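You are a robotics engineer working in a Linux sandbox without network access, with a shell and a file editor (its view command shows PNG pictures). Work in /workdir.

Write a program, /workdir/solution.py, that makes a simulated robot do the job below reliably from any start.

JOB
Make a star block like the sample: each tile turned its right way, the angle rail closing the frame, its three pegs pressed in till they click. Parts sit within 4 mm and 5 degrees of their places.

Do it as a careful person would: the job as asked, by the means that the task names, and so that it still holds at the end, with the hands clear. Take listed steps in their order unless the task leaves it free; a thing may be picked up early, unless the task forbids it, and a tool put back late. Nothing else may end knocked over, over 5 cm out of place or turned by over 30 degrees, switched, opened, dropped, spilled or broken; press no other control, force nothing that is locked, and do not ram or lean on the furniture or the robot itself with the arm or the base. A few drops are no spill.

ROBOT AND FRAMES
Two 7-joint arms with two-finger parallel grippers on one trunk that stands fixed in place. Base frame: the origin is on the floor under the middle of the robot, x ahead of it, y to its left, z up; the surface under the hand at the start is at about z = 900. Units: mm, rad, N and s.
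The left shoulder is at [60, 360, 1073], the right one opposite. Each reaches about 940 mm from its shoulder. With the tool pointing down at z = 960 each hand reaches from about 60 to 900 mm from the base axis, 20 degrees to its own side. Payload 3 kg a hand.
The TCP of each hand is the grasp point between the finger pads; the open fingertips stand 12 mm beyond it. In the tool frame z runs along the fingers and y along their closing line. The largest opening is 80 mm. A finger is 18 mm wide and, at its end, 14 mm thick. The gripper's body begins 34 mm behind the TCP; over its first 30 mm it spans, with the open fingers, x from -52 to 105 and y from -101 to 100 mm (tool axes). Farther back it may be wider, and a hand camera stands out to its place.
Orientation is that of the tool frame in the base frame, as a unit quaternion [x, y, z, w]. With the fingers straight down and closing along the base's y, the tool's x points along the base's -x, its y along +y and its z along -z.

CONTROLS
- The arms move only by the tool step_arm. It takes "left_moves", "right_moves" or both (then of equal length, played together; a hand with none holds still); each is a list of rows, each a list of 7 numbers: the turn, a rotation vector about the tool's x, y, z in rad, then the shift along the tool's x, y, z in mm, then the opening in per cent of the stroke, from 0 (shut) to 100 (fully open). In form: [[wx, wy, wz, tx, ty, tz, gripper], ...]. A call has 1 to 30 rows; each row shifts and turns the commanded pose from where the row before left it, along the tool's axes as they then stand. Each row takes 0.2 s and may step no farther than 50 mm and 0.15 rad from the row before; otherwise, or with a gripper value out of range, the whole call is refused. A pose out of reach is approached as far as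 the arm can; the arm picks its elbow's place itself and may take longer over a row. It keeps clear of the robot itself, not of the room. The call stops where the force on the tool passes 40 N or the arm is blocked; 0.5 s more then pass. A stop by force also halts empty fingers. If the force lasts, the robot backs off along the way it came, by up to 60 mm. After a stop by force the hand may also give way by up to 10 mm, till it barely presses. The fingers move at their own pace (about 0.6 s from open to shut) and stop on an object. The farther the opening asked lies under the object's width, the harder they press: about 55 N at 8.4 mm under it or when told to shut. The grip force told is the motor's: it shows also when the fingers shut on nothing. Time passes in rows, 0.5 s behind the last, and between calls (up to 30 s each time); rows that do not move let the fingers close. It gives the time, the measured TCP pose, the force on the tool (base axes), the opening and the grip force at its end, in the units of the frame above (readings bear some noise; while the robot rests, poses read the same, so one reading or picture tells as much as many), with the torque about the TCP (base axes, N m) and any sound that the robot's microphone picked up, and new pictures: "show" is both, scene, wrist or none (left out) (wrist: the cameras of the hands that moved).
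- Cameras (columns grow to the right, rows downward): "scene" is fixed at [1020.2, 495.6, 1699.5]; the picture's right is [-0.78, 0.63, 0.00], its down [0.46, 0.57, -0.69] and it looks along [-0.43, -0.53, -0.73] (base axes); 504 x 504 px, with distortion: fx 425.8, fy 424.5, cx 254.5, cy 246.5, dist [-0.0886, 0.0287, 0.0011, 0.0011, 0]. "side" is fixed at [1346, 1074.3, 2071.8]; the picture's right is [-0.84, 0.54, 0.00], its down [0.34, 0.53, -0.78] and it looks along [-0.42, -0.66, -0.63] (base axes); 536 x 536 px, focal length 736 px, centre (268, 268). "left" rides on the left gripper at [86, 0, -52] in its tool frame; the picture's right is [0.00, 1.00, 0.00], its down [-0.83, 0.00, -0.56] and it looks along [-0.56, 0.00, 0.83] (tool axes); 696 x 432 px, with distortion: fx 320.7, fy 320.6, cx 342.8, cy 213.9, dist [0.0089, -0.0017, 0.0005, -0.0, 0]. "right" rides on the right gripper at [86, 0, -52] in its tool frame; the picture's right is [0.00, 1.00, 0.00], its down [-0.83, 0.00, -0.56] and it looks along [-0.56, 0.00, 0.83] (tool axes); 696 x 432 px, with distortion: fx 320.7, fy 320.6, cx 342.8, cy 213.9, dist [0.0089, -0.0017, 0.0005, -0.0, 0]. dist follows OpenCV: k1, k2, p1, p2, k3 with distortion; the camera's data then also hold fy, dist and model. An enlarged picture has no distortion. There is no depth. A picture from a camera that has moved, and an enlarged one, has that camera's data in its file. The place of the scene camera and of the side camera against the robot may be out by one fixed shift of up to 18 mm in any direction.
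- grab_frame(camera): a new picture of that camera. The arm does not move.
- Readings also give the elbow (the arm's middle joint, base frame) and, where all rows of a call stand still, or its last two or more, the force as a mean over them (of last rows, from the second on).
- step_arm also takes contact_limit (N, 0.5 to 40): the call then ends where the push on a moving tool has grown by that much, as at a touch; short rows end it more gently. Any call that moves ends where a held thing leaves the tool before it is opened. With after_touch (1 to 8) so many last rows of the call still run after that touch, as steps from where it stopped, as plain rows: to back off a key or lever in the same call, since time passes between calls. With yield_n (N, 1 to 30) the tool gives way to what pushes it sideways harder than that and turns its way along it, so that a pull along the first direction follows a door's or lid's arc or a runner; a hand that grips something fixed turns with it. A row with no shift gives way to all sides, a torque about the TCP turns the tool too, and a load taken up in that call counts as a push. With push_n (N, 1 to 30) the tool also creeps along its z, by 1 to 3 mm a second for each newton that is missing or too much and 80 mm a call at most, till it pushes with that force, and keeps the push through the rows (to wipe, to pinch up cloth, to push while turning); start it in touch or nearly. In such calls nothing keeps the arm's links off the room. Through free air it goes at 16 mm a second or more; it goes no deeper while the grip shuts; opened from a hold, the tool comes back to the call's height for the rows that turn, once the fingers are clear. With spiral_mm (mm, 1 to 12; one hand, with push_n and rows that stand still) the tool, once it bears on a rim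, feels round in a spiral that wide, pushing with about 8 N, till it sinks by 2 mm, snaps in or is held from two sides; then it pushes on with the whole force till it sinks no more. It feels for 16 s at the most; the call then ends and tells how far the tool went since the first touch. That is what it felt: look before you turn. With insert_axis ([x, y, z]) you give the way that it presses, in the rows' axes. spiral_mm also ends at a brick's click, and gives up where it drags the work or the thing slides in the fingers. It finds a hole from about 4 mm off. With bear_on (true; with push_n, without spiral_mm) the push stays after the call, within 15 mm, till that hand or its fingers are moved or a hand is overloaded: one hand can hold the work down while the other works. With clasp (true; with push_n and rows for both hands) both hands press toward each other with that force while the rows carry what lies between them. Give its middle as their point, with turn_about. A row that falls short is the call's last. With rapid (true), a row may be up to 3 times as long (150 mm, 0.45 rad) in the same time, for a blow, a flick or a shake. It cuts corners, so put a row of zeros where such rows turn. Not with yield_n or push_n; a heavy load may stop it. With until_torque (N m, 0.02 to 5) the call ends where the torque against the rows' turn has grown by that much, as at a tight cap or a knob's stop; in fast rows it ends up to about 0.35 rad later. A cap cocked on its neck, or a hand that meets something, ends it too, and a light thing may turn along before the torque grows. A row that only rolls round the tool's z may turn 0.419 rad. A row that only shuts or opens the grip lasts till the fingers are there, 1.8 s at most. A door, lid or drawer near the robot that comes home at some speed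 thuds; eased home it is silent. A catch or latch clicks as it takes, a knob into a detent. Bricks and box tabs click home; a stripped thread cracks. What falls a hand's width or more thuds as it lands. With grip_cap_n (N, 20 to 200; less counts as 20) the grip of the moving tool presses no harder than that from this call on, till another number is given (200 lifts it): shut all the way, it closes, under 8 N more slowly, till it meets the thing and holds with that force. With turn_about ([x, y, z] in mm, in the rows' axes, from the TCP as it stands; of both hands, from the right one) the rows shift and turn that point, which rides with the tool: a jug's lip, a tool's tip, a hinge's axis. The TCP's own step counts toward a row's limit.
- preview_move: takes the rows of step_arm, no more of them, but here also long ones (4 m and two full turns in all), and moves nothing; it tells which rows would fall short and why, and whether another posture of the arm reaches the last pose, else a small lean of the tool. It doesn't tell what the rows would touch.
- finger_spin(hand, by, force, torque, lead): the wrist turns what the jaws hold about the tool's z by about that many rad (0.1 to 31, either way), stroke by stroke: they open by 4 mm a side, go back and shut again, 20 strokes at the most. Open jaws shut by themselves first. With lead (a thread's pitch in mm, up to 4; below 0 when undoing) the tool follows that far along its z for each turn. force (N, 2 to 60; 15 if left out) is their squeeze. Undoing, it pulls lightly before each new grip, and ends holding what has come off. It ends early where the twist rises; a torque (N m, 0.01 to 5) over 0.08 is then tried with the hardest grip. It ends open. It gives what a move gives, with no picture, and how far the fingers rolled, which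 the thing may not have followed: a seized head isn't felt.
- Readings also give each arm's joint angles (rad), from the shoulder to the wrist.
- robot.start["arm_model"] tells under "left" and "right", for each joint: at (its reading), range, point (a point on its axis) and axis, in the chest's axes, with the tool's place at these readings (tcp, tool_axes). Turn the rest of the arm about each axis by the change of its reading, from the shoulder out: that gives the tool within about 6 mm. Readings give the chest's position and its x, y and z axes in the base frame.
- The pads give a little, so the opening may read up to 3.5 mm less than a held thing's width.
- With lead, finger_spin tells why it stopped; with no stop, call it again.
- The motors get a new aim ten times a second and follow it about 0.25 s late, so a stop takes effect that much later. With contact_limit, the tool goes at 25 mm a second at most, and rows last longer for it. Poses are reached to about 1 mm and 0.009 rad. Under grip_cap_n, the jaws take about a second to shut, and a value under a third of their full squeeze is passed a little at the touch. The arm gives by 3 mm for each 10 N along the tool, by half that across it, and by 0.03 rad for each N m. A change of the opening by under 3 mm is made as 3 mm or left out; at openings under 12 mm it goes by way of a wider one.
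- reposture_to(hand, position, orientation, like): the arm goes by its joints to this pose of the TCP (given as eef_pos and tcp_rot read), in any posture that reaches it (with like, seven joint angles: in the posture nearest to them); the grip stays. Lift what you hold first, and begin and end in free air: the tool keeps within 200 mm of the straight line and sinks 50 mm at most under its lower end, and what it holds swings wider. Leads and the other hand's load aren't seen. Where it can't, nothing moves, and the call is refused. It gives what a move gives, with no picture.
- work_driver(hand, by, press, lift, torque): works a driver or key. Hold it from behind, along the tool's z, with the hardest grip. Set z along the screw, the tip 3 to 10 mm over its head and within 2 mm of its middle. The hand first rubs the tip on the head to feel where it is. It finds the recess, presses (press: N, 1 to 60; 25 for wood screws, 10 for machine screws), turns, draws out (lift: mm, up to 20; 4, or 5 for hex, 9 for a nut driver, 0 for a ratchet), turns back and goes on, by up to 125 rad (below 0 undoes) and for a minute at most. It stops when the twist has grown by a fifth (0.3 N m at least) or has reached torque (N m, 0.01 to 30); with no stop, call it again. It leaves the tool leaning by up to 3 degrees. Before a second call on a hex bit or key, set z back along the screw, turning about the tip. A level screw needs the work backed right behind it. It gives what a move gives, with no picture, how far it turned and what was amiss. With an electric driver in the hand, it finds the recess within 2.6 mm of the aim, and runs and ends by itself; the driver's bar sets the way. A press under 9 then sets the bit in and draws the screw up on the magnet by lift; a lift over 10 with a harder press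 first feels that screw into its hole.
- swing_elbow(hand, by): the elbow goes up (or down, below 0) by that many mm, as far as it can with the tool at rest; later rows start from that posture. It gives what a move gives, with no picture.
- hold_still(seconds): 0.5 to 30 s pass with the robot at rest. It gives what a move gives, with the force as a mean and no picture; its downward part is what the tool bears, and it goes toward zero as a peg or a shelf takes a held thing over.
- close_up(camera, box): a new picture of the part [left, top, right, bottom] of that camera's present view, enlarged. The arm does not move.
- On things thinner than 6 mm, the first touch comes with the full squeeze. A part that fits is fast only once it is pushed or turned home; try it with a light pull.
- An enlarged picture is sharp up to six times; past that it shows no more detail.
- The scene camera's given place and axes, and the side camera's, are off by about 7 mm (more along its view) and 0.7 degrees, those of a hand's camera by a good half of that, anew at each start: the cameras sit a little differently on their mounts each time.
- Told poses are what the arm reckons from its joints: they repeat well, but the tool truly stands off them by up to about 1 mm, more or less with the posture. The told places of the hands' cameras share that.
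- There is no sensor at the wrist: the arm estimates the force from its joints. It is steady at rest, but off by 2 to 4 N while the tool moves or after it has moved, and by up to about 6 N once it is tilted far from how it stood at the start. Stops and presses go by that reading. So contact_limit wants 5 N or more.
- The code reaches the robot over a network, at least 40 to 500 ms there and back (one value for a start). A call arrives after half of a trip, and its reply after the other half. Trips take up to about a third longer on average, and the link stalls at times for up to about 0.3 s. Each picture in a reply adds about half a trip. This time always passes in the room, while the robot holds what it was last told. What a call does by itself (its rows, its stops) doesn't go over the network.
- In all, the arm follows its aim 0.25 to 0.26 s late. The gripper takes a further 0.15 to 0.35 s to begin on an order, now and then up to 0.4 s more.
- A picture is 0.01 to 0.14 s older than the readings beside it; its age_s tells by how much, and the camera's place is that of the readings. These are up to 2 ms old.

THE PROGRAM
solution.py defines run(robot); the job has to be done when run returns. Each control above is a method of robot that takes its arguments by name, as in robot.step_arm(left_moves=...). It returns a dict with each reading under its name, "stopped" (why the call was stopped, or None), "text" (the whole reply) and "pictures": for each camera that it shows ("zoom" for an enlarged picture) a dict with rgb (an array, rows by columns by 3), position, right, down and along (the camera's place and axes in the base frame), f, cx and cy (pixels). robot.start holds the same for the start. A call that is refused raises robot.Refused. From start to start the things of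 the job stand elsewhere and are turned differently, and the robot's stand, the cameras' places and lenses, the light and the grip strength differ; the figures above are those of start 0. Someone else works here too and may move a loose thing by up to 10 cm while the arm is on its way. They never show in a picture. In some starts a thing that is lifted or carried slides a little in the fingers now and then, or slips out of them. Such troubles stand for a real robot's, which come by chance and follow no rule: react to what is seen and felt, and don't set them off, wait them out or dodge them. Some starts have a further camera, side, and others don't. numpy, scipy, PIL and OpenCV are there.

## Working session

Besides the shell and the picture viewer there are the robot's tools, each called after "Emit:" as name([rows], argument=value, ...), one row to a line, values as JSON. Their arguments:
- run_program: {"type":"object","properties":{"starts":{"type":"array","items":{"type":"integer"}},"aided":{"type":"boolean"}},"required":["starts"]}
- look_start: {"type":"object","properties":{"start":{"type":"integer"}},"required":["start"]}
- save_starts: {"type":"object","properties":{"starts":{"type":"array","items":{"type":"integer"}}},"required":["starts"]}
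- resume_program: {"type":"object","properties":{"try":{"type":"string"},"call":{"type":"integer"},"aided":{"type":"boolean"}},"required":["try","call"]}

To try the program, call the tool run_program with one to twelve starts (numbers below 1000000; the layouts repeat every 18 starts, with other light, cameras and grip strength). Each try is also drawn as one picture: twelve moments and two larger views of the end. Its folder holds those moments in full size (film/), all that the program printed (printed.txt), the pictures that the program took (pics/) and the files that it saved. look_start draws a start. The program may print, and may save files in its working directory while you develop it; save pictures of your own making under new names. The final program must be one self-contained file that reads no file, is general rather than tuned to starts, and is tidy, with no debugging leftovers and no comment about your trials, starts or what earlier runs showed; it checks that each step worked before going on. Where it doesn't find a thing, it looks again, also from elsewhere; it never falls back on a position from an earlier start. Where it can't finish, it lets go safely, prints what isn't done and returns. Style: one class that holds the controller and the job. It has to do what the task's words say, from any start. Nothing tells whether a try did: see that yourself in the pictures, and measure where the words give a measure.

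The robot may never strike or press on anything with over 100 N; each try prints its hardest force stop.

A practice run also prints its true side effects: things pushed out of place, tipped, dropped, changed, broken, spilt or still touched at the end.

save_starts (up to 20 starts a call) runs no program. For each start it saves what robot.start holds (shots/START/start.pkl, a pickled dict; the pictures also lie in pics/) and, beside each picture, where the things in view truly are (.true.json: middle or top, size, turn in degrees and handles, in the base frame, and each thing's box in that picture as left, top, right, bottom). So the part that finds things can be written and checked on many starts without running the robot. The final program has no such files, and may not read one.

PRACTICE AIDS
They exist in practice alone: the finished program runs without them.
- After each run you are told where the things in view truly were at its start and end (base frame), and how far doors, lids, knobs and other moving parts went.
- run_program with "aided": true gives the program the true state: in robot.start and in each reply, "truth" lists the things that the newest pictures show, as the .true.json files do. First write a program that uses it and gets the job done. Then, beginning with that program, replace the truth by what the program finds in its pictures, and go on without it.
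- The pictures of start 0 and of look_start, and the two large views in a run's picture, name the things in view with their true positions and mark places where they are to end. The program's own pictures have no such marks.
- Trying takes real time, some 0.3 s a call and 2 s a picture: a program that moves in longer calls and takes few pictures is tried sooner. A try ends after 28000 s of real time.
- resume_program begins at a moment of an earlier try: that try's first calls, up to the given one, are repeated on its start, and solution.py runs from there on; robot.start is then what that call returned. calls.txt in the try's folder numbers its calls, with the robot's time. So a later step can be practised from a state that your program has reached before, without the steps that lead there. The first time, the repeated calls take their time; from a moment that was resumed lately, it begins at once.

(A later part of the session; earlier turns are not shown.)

Emit:
run_program(starts=[1,4,6,16,15,13])

```text
start 1: the program ran to its end; ended at 1201 s after 602 calls; force stops 0; side effects: none; picture: runs/023_start1/film.png
truly, at the start (base frame, mm): tile board middle [665.0, -125.0, 917.0], turned -90.0 degrees; plain tile middle [465.0, -372.0, 908.0], turned -88.0 degrees; triangle tile middle [459.0, -56.0, 908.0], turned 96.0 degrees; triangle tile middle [794.0, 55.0, 911.0], turned 4.0 degrees; plain tile middle [482.0, 70.0, 908.0], turned 174.0 degrees; triangle tile middle [794.0, -346.0, 911.0], turned -90.0 degrees; triangle tile middle [646.0, 55.0, 911.0], turned 2.0 degrees; triangle tile middle [720.0, 55.0, 911.0], turned 91.0 degrees; triangle tile middle [486.0, 12.0, 908.0], turned -90.0 degrees; triangle tile middle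 [466.0, -127.0, 908.0], turned 0.0 degrees; triangle tile middle [572.0, -346.0, 911.0], turned -178.0 degrees; triangle tile middle [471.0, -305.0, 908.0], turned -83.0 degrees; triangle tile middle [468.0, 195.0, 908.0], turned -165.0 degrees; plain tile middle [646.0, -346.0, 911.0], turned 175.0 degrees; triangle tile middle [457.0, -195.0, 908.0], turned 172.0 degrees; triangle tile middle [720.0, -346.0, 911.0], turned -180.0 degrees
truly, at the end (base frame, mm): tile board middle [666.0, -125.0, 917.0], turned -90.0 degrees; plain tile middle [727.0, -185.0, 925.0], turned -90.0 degrees; triangle tile middle [727.0, -104.0, 925.0], turned 90.0 degrees; triangle tile middle [606.0, -144.0, 925.0], turned -90.0 degrees; plain tile middle [607.0, -64.0, 925.0], turned -180.0 degrees; triangle tile middle [647.0, -184.0, 925.0], turned 90.0 degrees; triangle tile middle [646.0, -104.0, 925.0], turned 0.0 degrees; triangle tile middle [647.0, -144.0, 925.0], turned 90.0 degrees; triangle tile middle [687.0, -64.0, 925.0], turned -90.0 degrees; triangle tile middle [687.0, -184.0, 925.0], turned 0.0 degrees; triangle tile middle [687.0, -144.0, 925.0], turned -180.0 degrees; triangle tile middle [687.0, -104.0, 925.0], turned -90.0 degrees; triangle tile middle [647.0, -64.0, 925.0], turned -180.0 degrees; plain tile middle [607.0, -184.0, 925.0], turned -90.0 degrees; triangle tile middle [727.0, -144.0, 925.0], turned -180.0 degrees; triangle tile middle [606.0, -104.0, 925.0], turned 0.0 degrees
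Not done: I can't get all pegs into the rail. 16 of 16 tiles are laid, 2 of 3 pegs are in.
cpu 168

start 4: the program ran to its end; ended at 1165 s after 619 calls; force stops 0; side effects: none; picture: runs/023_start4/film.png
truly, at the start (base frame, mm): tile board middle [665.0, -75.0, 917.0], turned -90.0 degrees; plain tile middle [485.0, -334.0, 908.0], turned -78.0 degrees; triangle tile middle [462.0, -16.0, 908.0], turned 90.0 degrees; triangle tile middle [794.0, 105.0, 911.0], turned 4.0 degrees; plain tile middle [475.0, 132.0, 908.0], turned -161.0 degrees; triangle tile middle [794.0, -296.0, 911.0], turned -90.0 degrees; triangle tile middle [646.0, 105.0, 911.0], turned 2.0 degrees; triangle tile middle [720.0, 105.0, 911.0], turned 91.0 degrees; triangle tile middle [471.0, 65.0, 908.0], turned -105.0 degrees; triangle tile middle [473.0, -77.0, 908.0], turned -18.0 degrees; triangle tile middle [572.0, -296.0, 911.0], turned -178.0 degrees; triangle tile middle [456.0, -234.0, 908.0], turned -100.0 degrees; triangle tile middle [452.0, 212.0, 908.0], turned -170.0 degrees; plain tile middle [646.0, -296.0, 911.0], turned 175.0 degrees; triangle tile middle [462.0, -153.0, 908.0], turned 160.0 degrees; triangle tile middle [720.0, -296.0, 911.0], turned -180.0 degrees
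truly, at the end (base frame, mm): tile board middle [665.0, -75.0, 917.0], turned -90.0 degrees; plain tile middle [605.0, -14.0, 925.0], turned 0.0 degrees; triangle tile middle [726.0, -54.0, 925.0], turned 90.0 degrees; triangle tile middle [605.0, -94.0, 925.0], turned -90.0 degrees; plain tile middle [726.0, -136.0, 925.0], turned 180.0 degrees; triangle tile middle [646.0, -136.0, 925.0], turned 90.0 degrees; triangle tile middle [646.0, -54.0, 925.0], turned 0.0 degrees; triangle tile middle [646.0, -94.0, 925.0], turned 90.0 degrees; triangle tile middle [686.0, -14.0, 925.0], turned -90.0 degrees; triangle tile middle [686.0, -134.0, 925.0], turned 0.0 degrees; triangle tile middle [686.0, -94.0, 925.0], turned 180.0 degrees; triangle tile middle [686.0, -54.0, 925.0], turned -90.0 degrees; triangle tile middle [726.0, -94.0, 925.0], turned -180.0 degrees; plain tile middle [606.0, -135.0, 925.0], turned -90.0 degrees; triangle tile middle [646.0, -14.0, 925.0], turned 180.0 degrees; triangle tile middle [606.0, -54.0, 925.0], turned 0.0 degrees
Not done: I can't get all pegs into the rail. 16 of 16 tiles are laid, 0 of 3 pegs are in.
cpu 169

start 6: the program ran to its end; ended at 117 s after 44 calls; force stops 0; side effects: none; picture: runs/023_start6/film.png
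truly, at the start (base frame, mm): tile board middle [715.0, -225.0, 917.0], turned -90.0 degrees; plain tile middle [508.0, -451.0, 908.0], turned -99.0 degrees; triangle tile middle [508.0, -167.0, 908.0], turned 91.0 degrees; triangle tile middle [844.0, -45.0, 911.0], turned 4.0 degrees; plain tile middle [535.0, -19.0, 908.0], turned 175.0 degrees; triangle tile middle [844.0, -446.0, 911.0], turned -90.0 degrees; triangle tile middle [696.0, -45.0, 911.0], turned 2.0 degrees; triangle tile middle [770.0, -45.0, 911.0], turned 91.0 degrees; triangle tile middle [528.0, -95.0, 908.0], turned -94.0 degrees; triangle tile middle [527.0, -254.0, 908.0], turned -1.0 degrees; triangle tile middle [622.0, -446.0, 911.0], turned -178.0 degrees; triangle tile middle [508.0, -379.0, 908.0], turned -95.0 degrees; triangle tile middle [513.0, 58.0, 908.0], turned 172.0 degrees; plain tile middle [696.0, -446.0, 911.0], turned 175.0 degrees; triangle tile middle [527.0, -317.0, 908.0], turned 180.0 degrees; triangle tile middle [770.0, -446.0, 911.0], turned -180.0 degrees
truly, at the end (base frame, mm): tile board middle [715.0, -225.0, 917.0], turned -90.0 degrees; plain tile middle [508.0, -451.0, 908.0], turned -99.0 degrees; triangle tile middle [508.0, -167.0, 908.0], turned 91.0 degrees; triangle tile middle [844.0, -45.0, 911.0], turned 4.0 degrees; plain tile middle [535.0, -19.0, 908.0], turned 175.0 degrees; triangle tile middle [844.0, -446.0, 911.0], turned -90.0 degrees; triangle tile middle [696.0, -45.0, 911.0], turned 2.0 degrees; triangle tile middle [770.0, -45.0, 911.0], turned 91.0 degrees; triangle tile middle [528.0, -95.0, 908.0], turned -94.0 degrees; triangle tile middle [527.0, -254.0, 908.0], turned -1.0 degrees; triangle tile middle [622.0, -446.0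, 911.0], turned -178.0 degrees; triangle tile middle [508.0, -379.0, 908.0], turned -95.0 degrees; triangle tile middle [513.0, 58.0, 908.0], turned 172.0 degrees; plain tile middle [696.0, -446.0, 911.0], turned 175.0 degrees; triangle tile middle [527.0, -317.0, 908.0], turned 180.0 degrees; triangle tile middle [770.0, -446.0, 911.0], turned -180.0 degrees
tarBlock(robot).finish()
    ~~~~~~~~~~~~~~~~~~~~~~~^^
  File "solution.py", line 1992, in finish
    self.work()
    ~~~~~~~~~^^
  File "solution.py", line 1984, in work
    self.lay(cell)
    ~~~~~~~~^^^^^^
  File "solution.py", line 1587, in lay
    self.recover_tile()
    ~~~~~~~~~~~~~~~~~^^
  File "solution.py", line 1391, in recover_tile
    for view, point in self.retrace():
                       ~~~~~~~~~~~~^^
  File "solution.py", line 1208, in retrace
    back = self.origin.stance[:2] - missed
           ^^^^^^^^^^^^^^^^^^
AttributeError: 'NoneType' object has no attribute 'stance'

cpu 27

start 16: the program ran to its end; ended at 1129 s after 547 calls; force stops 0; side effects: none; picture: runs/023_start16/film.png
truly, at the start (base frame, mm): tile board middle [765.0, -225.0, 917.0], turned -90.0 degrees; plain tile middle [559.0, -478.0, 908.0], turned -107.0 degrees; triangle tile middle [562.0, -171.0, 908.0], turned 103.0 degrees; triangle tile middle [894.0, -45.0, 911.0], turned 4.0 degrees; plain tile middle [556.0, -28.0, 908.0], turned -173.0 degrees; triangle tile middle [894.0, -446.0, 911.0], turned -90.0 degrees; triangle tile middle [746.0, -45.0, 911.0], turned 2.0 degrees; triangle tile middle [820.0, -45.0, 911.0], turned 91.0 degrees; triangle tile middle [563.0, -97.0, 908.0], turned -90.0 degrees; triangle tile middle [550.0, -253.0, 908.0], turned -4.0 degrees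; triangle tile middle [672.0, -446.0, 911.0], turned -178.0 degrees; triangle tile middle [552.0, -382.0, 908.0], turned -87.0 degrees; triangle tile middle [571.0, 68.0, 908.0], turned 175.0 degrees; plain tile middle [746.0, -446.0, 911.0], turned 175.0 degrees; triangle tile middle [554.0, -318.0, 908.0], turned -166.0 degrees; triangle tile middle [820.0, -446.0, 911.0], turned -180.0 degrees
truly, at the end (base frame, mm): tile board middle [765.0, -225.0, 917.0], turned -90.0 degrees; plain tile middle [706.0, -285.0, 925.0], turned -90.0 degrees; triangle tile middle [826.0, -204.0, 925.0], turned 90.0 degrees; triangle tile middle [705.0, -205.0, 925.0], turned 0.0 degrees; plain tile middle [705.0, -165.0, 925.0], turned -180.0 degrees; triangle tile middle [705.0, -245.0, 925.0], turned -90.0 degrees; triangle tile middle [745.0, -204.0, 925.0], turned 0.0 degrees; triangle tile middle [745.0, -245.0, 925.0], turned 90.0 degrees; triangle tile middle [786.0, -164.0, 925.0], turned -90.0 degrees; triangle tile middle [786.0, -286.0, 925.0], turned 0.0 degrees; triangle tile middle [786.0, -246.0, 925.0], turned 180.0 degrees; triangle tile middle [785.0, -205.0, 925.0], turned -90.0 degrees; triangle tile middle [745.0, -164.0, 925.0], turned -180.0 degrees; plain tile middle [826.0, -285.0, 925.0], turned 180.0 degrees; triangle tile middle [746.0, -285.0, 925.0], turned 90.0 degrees; triangle tile middle [826.0, -244.0, 925.0], turned -180.0 degrees
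Done: the tiles are laid like the sample, the rail closes the frame and the pegs are home.
cpu 81

start 15: the program ran to its end; ended at 813 s after 491 calls; force stops 0; side effects: none; picture: runs/023_start15/film.png
truly, at the start (base frame, mm): tile board middle [665.0, -275.0, 917.0], turned -90.0 degrees; plain tile middle [469.0, -499.0, 908.0], turned -100.0 degrees; triangle tile middle [470.0, -209.0, 908.0], turned 79.0 degrees; triangle tile middle [794.0, -95.0, 911.0], turned 4.0 degrees; plain tile middle [460.0, -80.0, 908.0], turned 174.0 degrees; triangle tile middle [794.0, -496.0, 911.0], turned -90.0 degrees; triangle tile middle [646.0, -95.0, 911.0], turned 2.0 degrees; triangle tile middle [720.0, -95.0, 911.0], turned 91.0 degrees; triangle tile middle [480.0, -145.0, 908.0], turned -91.0 degrees; triangle tile middle [466.0, -275.0, 908.0], turned -26.0 degrees; triangle tile middle [572.0, -496.0, 911.0], turned -178.0 degrees; triangle tile middle [488.0, -439.0, 908.0], turned -93.0 degrees; triangle tile middle [459.0, 9.0, 908.0], turned -160.0 degrees; plain tile middle [646.0, -496.0, 911.0], turned 175.0 degrees; triangle tile middle [474.0, -372.0, 908.0], turned -170.0 degrees; triangle tile middle [720.0, -496.0, 911.0], turned -180.0 degrees
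truly, at the end (base frame, mm): tile board middle [665.0, -275.0, 917.0], turned -90.0 degrees; plain tile middle [606.0, -334.0, 925.0], turned -90.0 degrees; triangle tile middle [727.0, -253.0, 925.0], turned 90.0 degrees; triangle tile middle [687.0, -335.0, 925.0], turned 0.0 degrees; plain tile middle [605.0, -214.0, 925.0], turned -180.0 degrees; triangle tile middle [686.0, -214.0, 925.0], turned -90.0 degrees; triangle tile middle [646.0, -254.0, 925.0], turned 0.0 degrees; triangle tile middle [646.0, -294.0, 925.0], turned 90.0 degrees; triangle tile middle [606.0, -294.0, 925.0], turned -90.0 degrees; triangle tile middle [605.0, -254.0, 925.0], turned 0.0 degrees; triangle tile middle [687.0, -295.0, 925.0], turned 180.0 degrees; triangle tile middle [687.0, -254.0, 925.0], turned -90.0 degrees; triangle tile middle [647.0, -335.0, 925.0], turned 90.0 degrees; plain tile middle [727.0, -334.0, 925.0], turned -180.0 degrees; triangle tile middle [645.0, -214.0, 925.0], turned -180.0 degrees; triangle tile middle [727.0, -294.0, 925.0], turned -180.0 degrees
Done: the tiles are laid like the sample, the rail closes the frame and the pegs are home.
cpu 59

start 13: the program ran to its end; ended at 968 s after 482 calls; force stops 0; side effects: none; picture: runs/023_start13/film.png
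truly, at the start (base frame, mm): tile board middle [765.0, -175.0, 917.0], turned -90.0 degrees; plain tile middle [573.0, -425.0, 908.0], turned -109.0 degrees; triangle tile middle [557.0, -127.0, 908.0], turned 89.0 degrees; triangle tile middle [894.0, 5.0, 911.0], turned 4.0 degrees; plain tile middle [582.0, 40.0, 908.0], turned -175.0 degrees; triangle tile middle [894.0, -396.0, 911.0], turned -90.0 degrees; triangle tile middle [746.0, 5.0, 911.0], turned 2.0 degrees; triangle tile middle [820.0, 5.0, 911.0], turned 91.0 degrees; triangle tile middle [584.0, -46.0, 908.0], turned -87.0 degrees; triangle tile middle [552.0, -194.0, 908.0], turned -9.0 degrees; triangle tile middle [672.0, -396.0, 911.0], turned -178.0 degrees; triangle tile middle [576.0, -341.0, 908.0], turned -102.0 degrees; triangle tile middle [556.0, 113.0, 908.0], turned -175.0 degrees; plain tile middle [746.0, -396.0, 911.0], turned 175.0 degrees; triangle tile middle [582.0, -264.0, 908.0], turned -179.0 degrees; triangle tile middle [820.0, -396.0, 911.0], turned -180.0 degrees
truly, at the end (base frame, mm): tile board middle [765.0, -175.0, 917.0], turned -90.0 degrees; plain tile middle [707.0, -234.0, 925.0], turned -90.0 degrees; triangle tile middle [826.0, -154.0, 925.0], turned 90.0 degrees; triangle tile middle [706.0, -154.0, 925.0], turned 0.0 degrees; plain tile middle [705.0, -114.0, 925.0], turned -180.0 degrees; triangle tile middle [705.0, -194.0, 925.0], turned -90.0 degrees; triangle tile middle [746.0, -154.0, 925.0], turned 0.0 degrees; triangle tile middle [747.0, -194.0, 925.0], turned 90.0 degrees; triangle tile middle [786.0, -114.0, 925.0], turned -90.0 degrees; triangle tile middle [787.0, -235.0, 925.0], turned 0.0 degrees; triangle tile middle [787.0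, -194.0, 925.0], turned -180.0 degrees; triangle tile middle [787.0, -154.0, 925.0], turned -90.0 degrees; triangle tile middle [747.0, -234.0, 925.0], turned 90.0 degrees; plain tile middle [827.0, -234.0, 925.0], turned 180.0 degrees; triangle tile middle [745.0, -114.0, 925.0], turned -180.0 degrees; triangle tile middle [827.0, -194.0, 925.0], turned -180.0 degrees
Done: the tiles are laid like the sample, the rail closes the frame and the pegs are home.
cpu 41
```

```bash
cd /workdir && tail -n +9 runs/023_start6/log.txt | grep -vE "cal |mount|unwind" | cut -c1-170; for s in 1 4; do echo == $s; awk '/rail seat/{f=1} f' runs/023_start$s/log.txt | grep -vE "board|STOP|stands|SOUND|unwind|SLIP|rail seat|push \[6" | cut -c1-140 | awk '{e=($0 ~ /fallen$/) || ($4=="fallen" && substr($10,1,length($10)-1)+0<55)} !e {print}'; done
```

```text
   72 p12 c30 survey 0 16 ['plain', 'blue', 'red'] True True
   77 p13 c32 survey 0 16 ['plain', 'blue', 'red'] True True
   81 p14 c34 survey 0 16 ['plain', 'blue', 'red'] True True
   85 p15 c36 survey 0 19 ['plain', 'blue', 'red'] True True
   89 p16 c38 survey 0 21 ['plain'] True True
   94 p17 c40 survey 0 21 ['plain'] True True
   98 p18 c42 strays ['plain'] [622.6 -90.3 934.4 0.2 0.6 15.4 87.2] [622.1 -73.9 897.8 179.5 0.8 23.4 71.2] [767.5 -507.1 922.9 -48.7 32.2 20.2 56.2]
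   98 p18 c42 survey 50 22 [] True True
  116 p19 c44 take right plain [622.7 -94.6 950.2 90.1 -15.4 -0.6] None None
== 1
  737 p78 c391   push [552.7 -170.9 924.3 89.7 0.0 0.0] False [-0.4 -0.8 0.5 0.0 0.2 0.0] [-5.5 -0.8 4.0]
  748 p79 c397   push [720.2 -236.6 924.3 -0.3 0.0 0.0] False [0.2 -0.7 1.0 0.1 -0.2 -0.2] [0.1 -1.0 3.4]
  759 p82 c404 peg right [473.4 262.6 937.4 1.0 0.0 0.0] [0.9 0.4 0.0 0.0 0.0 0.0] 0.97 56 1.00
  764 p82 c407   grasp 33.00 False 13.80 51.60
      c411 TEST DROP peg row 8
  783 p86 c420 fallen [717.6 -3.3 910.5 98.6 94.1 71.8] [709.7 33.4 910.5 -82.4 85.7 61.4]
  789 p87 c422 fallen [717.4 -4.2 910.5 96.9 84.4 84.6] [711.6 33.6 910.6 -91.3 97.5 57.1]
  789 p87 c422 fetch right [716.6 2.9 917.3 96.9 5.0 0.0] [459.1 -206.5 914.9 96.9 0.4 0.5]
  796 p88 c424 peg right [716.6 2.9 917.3 96.9 5.0 0.0] [0.0 0.7 -0.9 0.0 -4.8 2.5] 0.88 57 1.00 0.39
  801 p88 c427   grasp 33.00 False 13.40 51.90
      c431 TEST DROP peg row 7
  828 p92 c440 fallen [301.0 -78.7 907.5 68.2 92.0 97.7] [652.8 -141.6 940.4 61.9 88.8 60.3]
  835 p93 c442 fallen [301.0 -79.9 907.5 70.3 87.7 97.6]
  841 p94 c444 peg right [301.4 -78.7 916.7 70.3 -25.0 0.0] [0.0 0.6 -1.6 -0.0 -2.4 0.6] 0.86 60 1.00 0.41
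  846 p94 c447   grasp 33.00 False 13.40 52.10
      c451 TEST DROP peg row 11
  865 p98 c460 fallen [456.8 -144.3 907.5 -156.7 89.6 88.9]
  871 p99 c462 fallen [457.1 -144.5 907.5 -156.5 90.0 59.9] [436.8 -148.9 900.0 -180.0 180.0 53.4]
  874 p100 c464 fallen [456.6 -144.6 907.5 -155.8 89.5 91.9] [420.6 -155.1 907.5 19.4 95.9 57.4]
  883 p102 c468 fallen [423.2 -154.3 907.5 26.9 94.0 62.2]
  887 p103 c470 fallen [456.9 -144.3 907.5 -156.5 90.3 56.4]
  892 p104 c472 fallen [457.4 -144.8 907.5 -162.5 90.1 80.4] [438.1 -154.6 900.0 -180.0 180.0 64.8]
  904 p106 c476 fallen [456.4 -144.8 907.5 -156.3 89.9 90.9] [421.3 -156.0 907.7 24.6 89.5 65.0]
  910 p107 c478 fallen [436.3 -149.2 900.0 -180.0 180.0 55.2]
  914 p108 c480 fallen [456.7 -145.0 907.3 -157.1 91.5 90.2] [421.5 -155.3 907.7 19.5 93.2 63.8]
  921 p109 c482 fallen [457.2 -144.3 907.5 -156.5 89.8 55.7]
  930 p111 c486 peg right [472.8 309.5 937.4 0.9 0.0 0.0] [0.5 0.4 0.0 0.0 0.0 0.0] 0.93 54 1.00
  934 p111 c489   grasp 33.00 False 13.80 52.40
  945 p112 c495   aim 2 0.77 [1.7 -0.1 0.5 -0.0 0.2 -0.7] 0.94 15 [0.6 -0.4]
  950 p112 c498   lower [0.6 -0.8 -11.4 0.1 0.0 0.4] [3.7 -2.7 5.3]
  962 p113 c504   press right [727.0 -213.2 957.7 0.0 0.0 0.0] 1 -0.30 [-1.2 0.1 3.0]
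  978 p116 c512 peg left [471.6 357.1 937.4 1.0 0.0 0.0] [0.2 -0.3 0.0 0.0 0.0 0.0] 0.81 47 1.00
  983 p116 c515   grasp 33.00 False 13.80 52.20
  993 p117 c521   aim 0 0.71 [0.3 0.8 0.5 0.0 -0.5 -0.0] 0.88 14 [-0.1 -0.8]
  998 p117 c524   lower [0.6 0.5 -11.5 -0.2 -0.2 0.2] [0.4 3.8 5.9]
 1011 p118 c530   press left [575.6 -213.7 957.7 -0.0 0.0 0.0] 1 -0.40 [-7.8 7.1 25.5]
 1022 p120 c536 fallen [457.1 -143.8 907.5 -157.4 91.3 82.9]
 1047 p125 c546 fallen [745.1 -430.6 900.0 -180.0 180.0 55.9]
 1053 p126 c548 fallen [739.9 -422.1 900.0 -180.0 180.0 58.3]
 1058 p127 c550 fallen [457.8 -144.0 907.5 -156.7 90.7 85.2] [666.6 -114.4 940.4 -117.4 88.7 50.3]
 1064 p128 c552 fallen [437.5 -148.6 900.0 -180.0 180.0 56.7]
 1067 p129 c554 fallen [455.8 -144.7 907.4 -160.1 94.6 91.9] [427.7 -152.1 908.2 20.8 86.4 64.0]
 1084 p132 c560 fallen [456.9 -143.4 907.5 -155.9 90.6 83.3] [756.3 -428.7 900.0 -180.0 180.0 57.9]
 1090 p133 c562 fallen [457.0 -144.4 907.5 -156.5 90.1 60.6] [431.5 -151.2 900.0 -180.0 180.0 58.7]
 1108 p137 c570 fallen [590.1 -220.2 940.5 156.5 90.3 55.4] [741.7 -425.6 908.2 -90.3 72.4 44.2]
 1117 p139 c574 fallen [457.2 -143.9 907.5 -155.5 91.6 73.1]
 1122 p140 c576 fallen [457.3 -144.4 907.5 -156.5 90.0 59.9]
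 1152 p146 c588 fallen [959.9 197.9 910.6 110.3 94.3 64.0]
 1152 p147 c589 fallen [963.7 197.9 910.5 97.2 92.3 64.4] [966.9 257.5 907.6 -95.0 95.1 61.5]
 1174 p149 c593 fallen [457.5 -144.3 907.5 -156.1 91.6 90.0] [443.4 -149.9 907.5 19.5 92.6 31.5]
 1184 p151 c597 fallen [455.7 -144.6 907.5 -158.5 91.7 88.4] [442.9 -152.8 907.4 61.7 92.2 45.9]
== 4
  711 p76 c394   push [551.6 -123.0 924.3 89.9 0.0 0.0] False [-0.6 -0.0 1.4 -0.1 0.2 0.0] [-4.5 -1.6 4.2]
  721 p77 c400   push [719.5 -187.6 924.3 -0.1 0.0 0.0] False [0.4 0.0 1.3 -0.0 0.0 -0.0] [-1.3 -2.6 3.0]
  731 p78 c406   push [551.9 -122.8 924.3 89.9 0.0 0.0] False [-0.5 -0.4 0.6 0.1 0.1 0.1] [-4.6 -0.9 1.9]
  744 p81 c413 peg right [454.5 309.2 937.4 0.6 0.0 0.0] [1.3 -0.1 0.0 0.0 0.0 0.0] 0.93 54 1.00
  748 p81 c416   grasp 33.00 False 13.70 59.00
      c420 TEST DROP peg row 4
  766 p85 c429 fallen [631.6 112.7 910.5 -115.2 96.2 90.9] [631.6 98.3 910.5 103.0 87.3 58.2]
  771 p86 c431 fallen [632.3 113.7 910.5 -112.0 87.4 100.0] [612.8 66.9 911.1 66.7 85.7 62.9]
  782 p87 c434 peg left [631.9 112.6 919.5 68.0 50.0 0.0] [-0.0 -0.2 0.0 0.0 -1.8 -0.4] 0.92 61 0.83 1.69
  785 p87 c436   grasp 33.00 True 33.10 0.10
  791 p88 c440 fallen [631.9 113.8 910.5 -112.5 90.1 92.9] [620.1 88.2 903.0 -180.0 180.0 51.9]
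  796 p89 c442 fallen [632.2 114.0 910.5 -112.1 89.3 88.2] [625.1 83.4 910.3 83.4 83.9 53.3]
  803 p90 c444 peg left [631.7 112.9 919.7 67.9 50.0 0.0] [-0.0 -0.1 -0.4 -0.0 -0.1 -0.3] 0.89 59 0.85 1.76
  806 p90 c446   grasp 33.00 True 33.10 0.10
  812 p91 c450 fallen [631.8 113.8 910.5 -112.5 90.6 97.6] [623.0 81.2 910.5 71.9 89.3 68.8]
  818 p92 c452 fallen [632.1 114.0 910.5 -112.0 88.9 84.3] [620.6 87.2 910.0 71.1 84.6 54.6]
  824 p93 c454 peg left [631.6 112.9 919.7 68.0 50.0 0.0] [0.0 0.2 -0.4 0.0 -1.0 -0.3] 0.83 55 0.85 1.81
  827 p93 c456   grasp 33.00 True 33.10 0.00
  832 p94 c460 fallen [631.4 113.7 910.5 -111.9 91.3 95.2] [638.0 129.4 910.7 -107.2 92.7 55.0]
  838 p95 c462 fallen [632.3 114.0 910.5 -112.1 89.0 84.3] [622.5 78.2 910.3 72.6 92.6 59.5]
  844 p96 c464 peg left [631.9 112.9 919.7 67.9 50.0 0.0] [0.0 -0.1 -0.5 0.0 -0.9 -0.3] 0.86 57 0.87 1.78
  847 p96 c466   grasp 33.00 True 33.10 0.00
  852 p97 c470 fallen [631.9 113.7 910.4 -112.6 92.7 98.0] [628.2 92.6 910.5 93.4 88.5 55.9]
  857 p98 c472 fallen [632.2 113.8 910.5 -112.0 89.0 84.3] [621.3 87.5 903.0 -180.0 180.0 40.4]
  863 p99 c474 peg left [631.7 112.7 919.7 68.0 50.0 0.0] [0.0 -0.1 -0.4 0.0 -0.5 -0.4] 0.89 59 0.85 1.77
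  866 p99 c476   grasp 33.00 True 33.10 0.00
  872 p100 c480 fallen [632.0 113.9 910.5 -112.5 90.6 92.9] [621.7 94.4 903.0 -180.0 180.0 63.2]
  877 p101 c482 fallen [632.2 114.1 910.5 -112.0 89.3 88.2] [622.9 95.4 903.0 -180.0 180.0 53.4]
  883 p102 c484 peg left [631.8 113.0 919.7 68.0 50.0 0.0] [0.0 -0.1 -0.6 0.0 -0.6 -0.4] 0.83 55 0.85 1.75
  886 p102 c486   grasp 33.00 True 33.10 0.00
  891 p103 c490 fallen [631.9 114.2 910.5 -112.4 89.3 97.6] [621.5 77.7 910.6 71.4 87.6 65.7]
  897 p104 c492 fallen [632.1 113.9 910.5 -112.1 89.1 84.3] [623.2 80.6 910.2 71.4 89.0 61.9]
  904 p105 c494 peg left [631.7 112.8 919.7 67.9 50.0 0.0] [0.0 0.1 -0.3 0.0 -0.2 -0.2] 0.92 61 0.85 1.75
  907 p105 c496   grasp 33.00 True 33.10 0.00
  913 p106 c500 fallen [631.7 114.0 910.5 -112.2 89.6 97.6] [622.4 80.4 910.5 81.5 87.4 64.0]
  919 p107 c502 fallen [632.2 113.8 910.5 -112.0 89.3 88.2] [618.5 79.1 910.5 72.7 89.7 61.9]
  926 p108 c504 peg left [631.7 112.7 919.7 68.0 50.0 -0.0] [0.0 -0.1 -0.4 0.0 -0.6 -0.4] 0.77 51 0.85 1.75
  929 p108 c506   grasp 33.00 True 33.10 0.20
  934 p109 c510 fallen [631.6 113.6 910.4 -112.1 92.7 100.0] [619.5 87.2 903.0 -180.0 180.0 50.9]
  940 p110 c512 fallen [632.4 113.8 910.5 -112.0 89.1 88.2] [635.6 131.2 910.8 -101.7 93.9 46.8]
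  947 p111 c514 peg left [631.9 112.7 919.7 68.0 50.0 0.0] [0.0 -0.4 -0.5 0.0 -0.8 -0.5] 0.83 55 0.83 1.73
  950 p111 c516   grasp 33.00 True 33.10 0.00
  955 p112 c520 fallen [631.8 114.0 910.5 -112.2 91.1 97.6] [623.4 91.6 903.0 -180.0 180.0 60.5]
  961 p113 c522 fallen [632.3 113.9 910.5 -111.9 88.9 84.3] [622.9 91.0 903.0 -180.0 180.0 47.4]
  968 p114 c524 peg left [631.8 112.8 919.7 68.1 50.0 0.0] [0.0 -0.2 -0.3 0.0 -1.0 -0.2] 0.76 50 0.85 1.78
  971 p114 c526   grasp 33.00 True 33.10 0.10
  976 p115 c530 fallen [631.7 113.8 910.5 -112.3 91.9 100.0]
  982 p116 c532 fallen [632.2 114.0 910.5 -112.1 89.1 86.3] [621.1 87.8 903.0 -180.0 180.0 47.8]
  988 p117 c534 peg left [631.8 112.9 919.7 67.9 50.0 -0.0] [0.0 -0.0 -0.5 0.0 -0.9 -0.4] 0.79 52 0.87 1.79
  991 p117 c536   grasp 33.00 True 33.10 0.00
  997 p118 c540 fallen [631.8 113.9 910.5 -112.5 89.1 95.2] [626.0 92.5 903.0 -180.0 180.0 47.4]
 1002 p119 c542 fallen [632.2 113.9 910.5 -112.1 88.3 80.4]
 1009 p120 c544 peg left [631.7 112.8 919.6 67.9 50.0 0.0] [-0.0 -0.0 -0.5 0.0 -1.6 -0.4] 0.86 57 0.85 1.72
 1012 p120 c546   grasp 33.00 True 33.10 0.00
 1018 p121 c550 fallen [631.6 113.9 910.5 -112.4 90.6 97.6] [622.9 82.5 910.4 71.3 90.9 64.6]
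 1024 p122 c552 fallen [632.3 114.0 910.5 -112.0 88.9 84.3]
 1030 p123 c554 peg left [631.9 112.8 919.7 68.0 50.0 0.0] [0.0 -0.1 -0.5 0.0 -1.0 -0.4] 0.86 57 0.85 1.73
 1034 p123 c556   grasp 33.00 True 33.10 0.10
 1039 p124 c560 fallen [631.4 113.8 910.5 -112.3 90.1 97.6]
 1045 p125 c562 fallen [632.1 114.1 910.5 -112.0 89.1 82.4] [622.0 98.7 903.0 -180.0 180.0 60.3]
 1050 p126 c564 peg left [631.6 113.0 919.7 68.0 50.0 0.0] [0.0 0.3 -0.6 0.0 -0.9 -0.3] 0.91 60 0.85 1.74
 1053 p126 c566   grasp 33.00 True 33.10 0.00
 1059 p127 c570 fallen [631.6 113.7 910.5 -112.3 91.7 97.6] [628.0 95.9 903.0 -180.0 180.0 53.8]
 1064 p128 c572 fallen [631.9 113.9 910.5 -112.1 88.7 80.4] [626.2 79.7 910.5 91.0 88.3 57.2]
 1072 p129 c574 peg left [631.4 112.8 919.6 67.9 50.0 -0.0] [0.0 0.1 -0.1 0.0 -0.4 -0.2] 0.92 61 0.83 1.73
 1075 p129 c576   grasp 33.00 True 33.10 0.00
 1080 p130 c580 fallen [632.1 114.1 910.5 -112.5 89.2 95.2] [625.0 85.9 910.1 73.2 89.0 64.3]
 1086 p131 c582 fallen [632.2 113.9 910.5 -111.9 88.5 82.4] [624.1 91.6 903.0 -180.0 180.0 40.0]
 1093 p132 c584 peg left [631.8 112.8 919.6 68.1 50.0 -0.0] [0.0 -0.2 -0.7 0.0 -1.3 -0.5] 0.82 54 0.83 1.74
 1096 p132 c586   grasp 33.00 True 33.10 0.00
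 1102 p133 c590 fallen [631.9 113.7 910.5 -112.4 90.0 92.9] [639.0 129.3 910.8 -109.1 92.3 56.7]
 1106 p134 c592 fallen [632.3 113.8 910.5 -112.1 89.1 90.2]
 1113 p135 c594 peg left [631.8 112.6 919.7 67.9 50.0 -0.0] [0.0 -0.1 -0.3 0.0 -0.9 -0.3] 0.83 55 0.85 1.79
 1116 p135 c596   grasp 33.00 True 33.10 0.10
 1122 p136 c600 fallen [631.6 113.8 910.5 -112.0 90.6 97.6] [621.4 77.3 910.6 71.5 89.3 62.4]
 1127 p137 c602 fallen [632.3 113.8 910.5 -112.0 88.5 84.3] [622.8 78.6 910.5 81.5 89.1 64.3]
 1134 p138 c604 peg left [631.8 112.7 919.6 68.0 50.0 0.0] [0.0 -0.2 -0.4 0.0 -1.5 -0.3] 0.82 54 0.85 1.82
 1137 p138 c606   grasp 33.00 True 33.10 0.10
 1142 p139 c610 fallen [632.0 114.0 910.5 -112.4 88.8 97.6] [620.7 88.5 903.0 -180.0 180.0 55.3]
 1147 p140 c612 fallen [632.2 113.9 910.5 -112.2 89.3 88.0] [613.3 67.2 910.5 68.1 89.0 60.0]
 1153 p141 c614 peg left [631.8 112.8 919.7 67.8 50.0 0.0] [0.0 -0.1 -0.4 0.0 -0.3 -0.3] 0.89 59 0.85 1.81
 1156 p141 c616   grasp 33.00 True 33.10 0.00
```

```bash
cd /workdir && wc -l src/*.py && ls runs | tail -10
```

```text
   368 src/finders.py
   248 src/head.py
   919 src/job.py
   222 src/motion.py
   244 src/vision.py
  2001 total
022_start2
022_start3
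022_start5
022_start9
023_start1
023_start13
023_start15
023_start16
023_start4
023_start6
```

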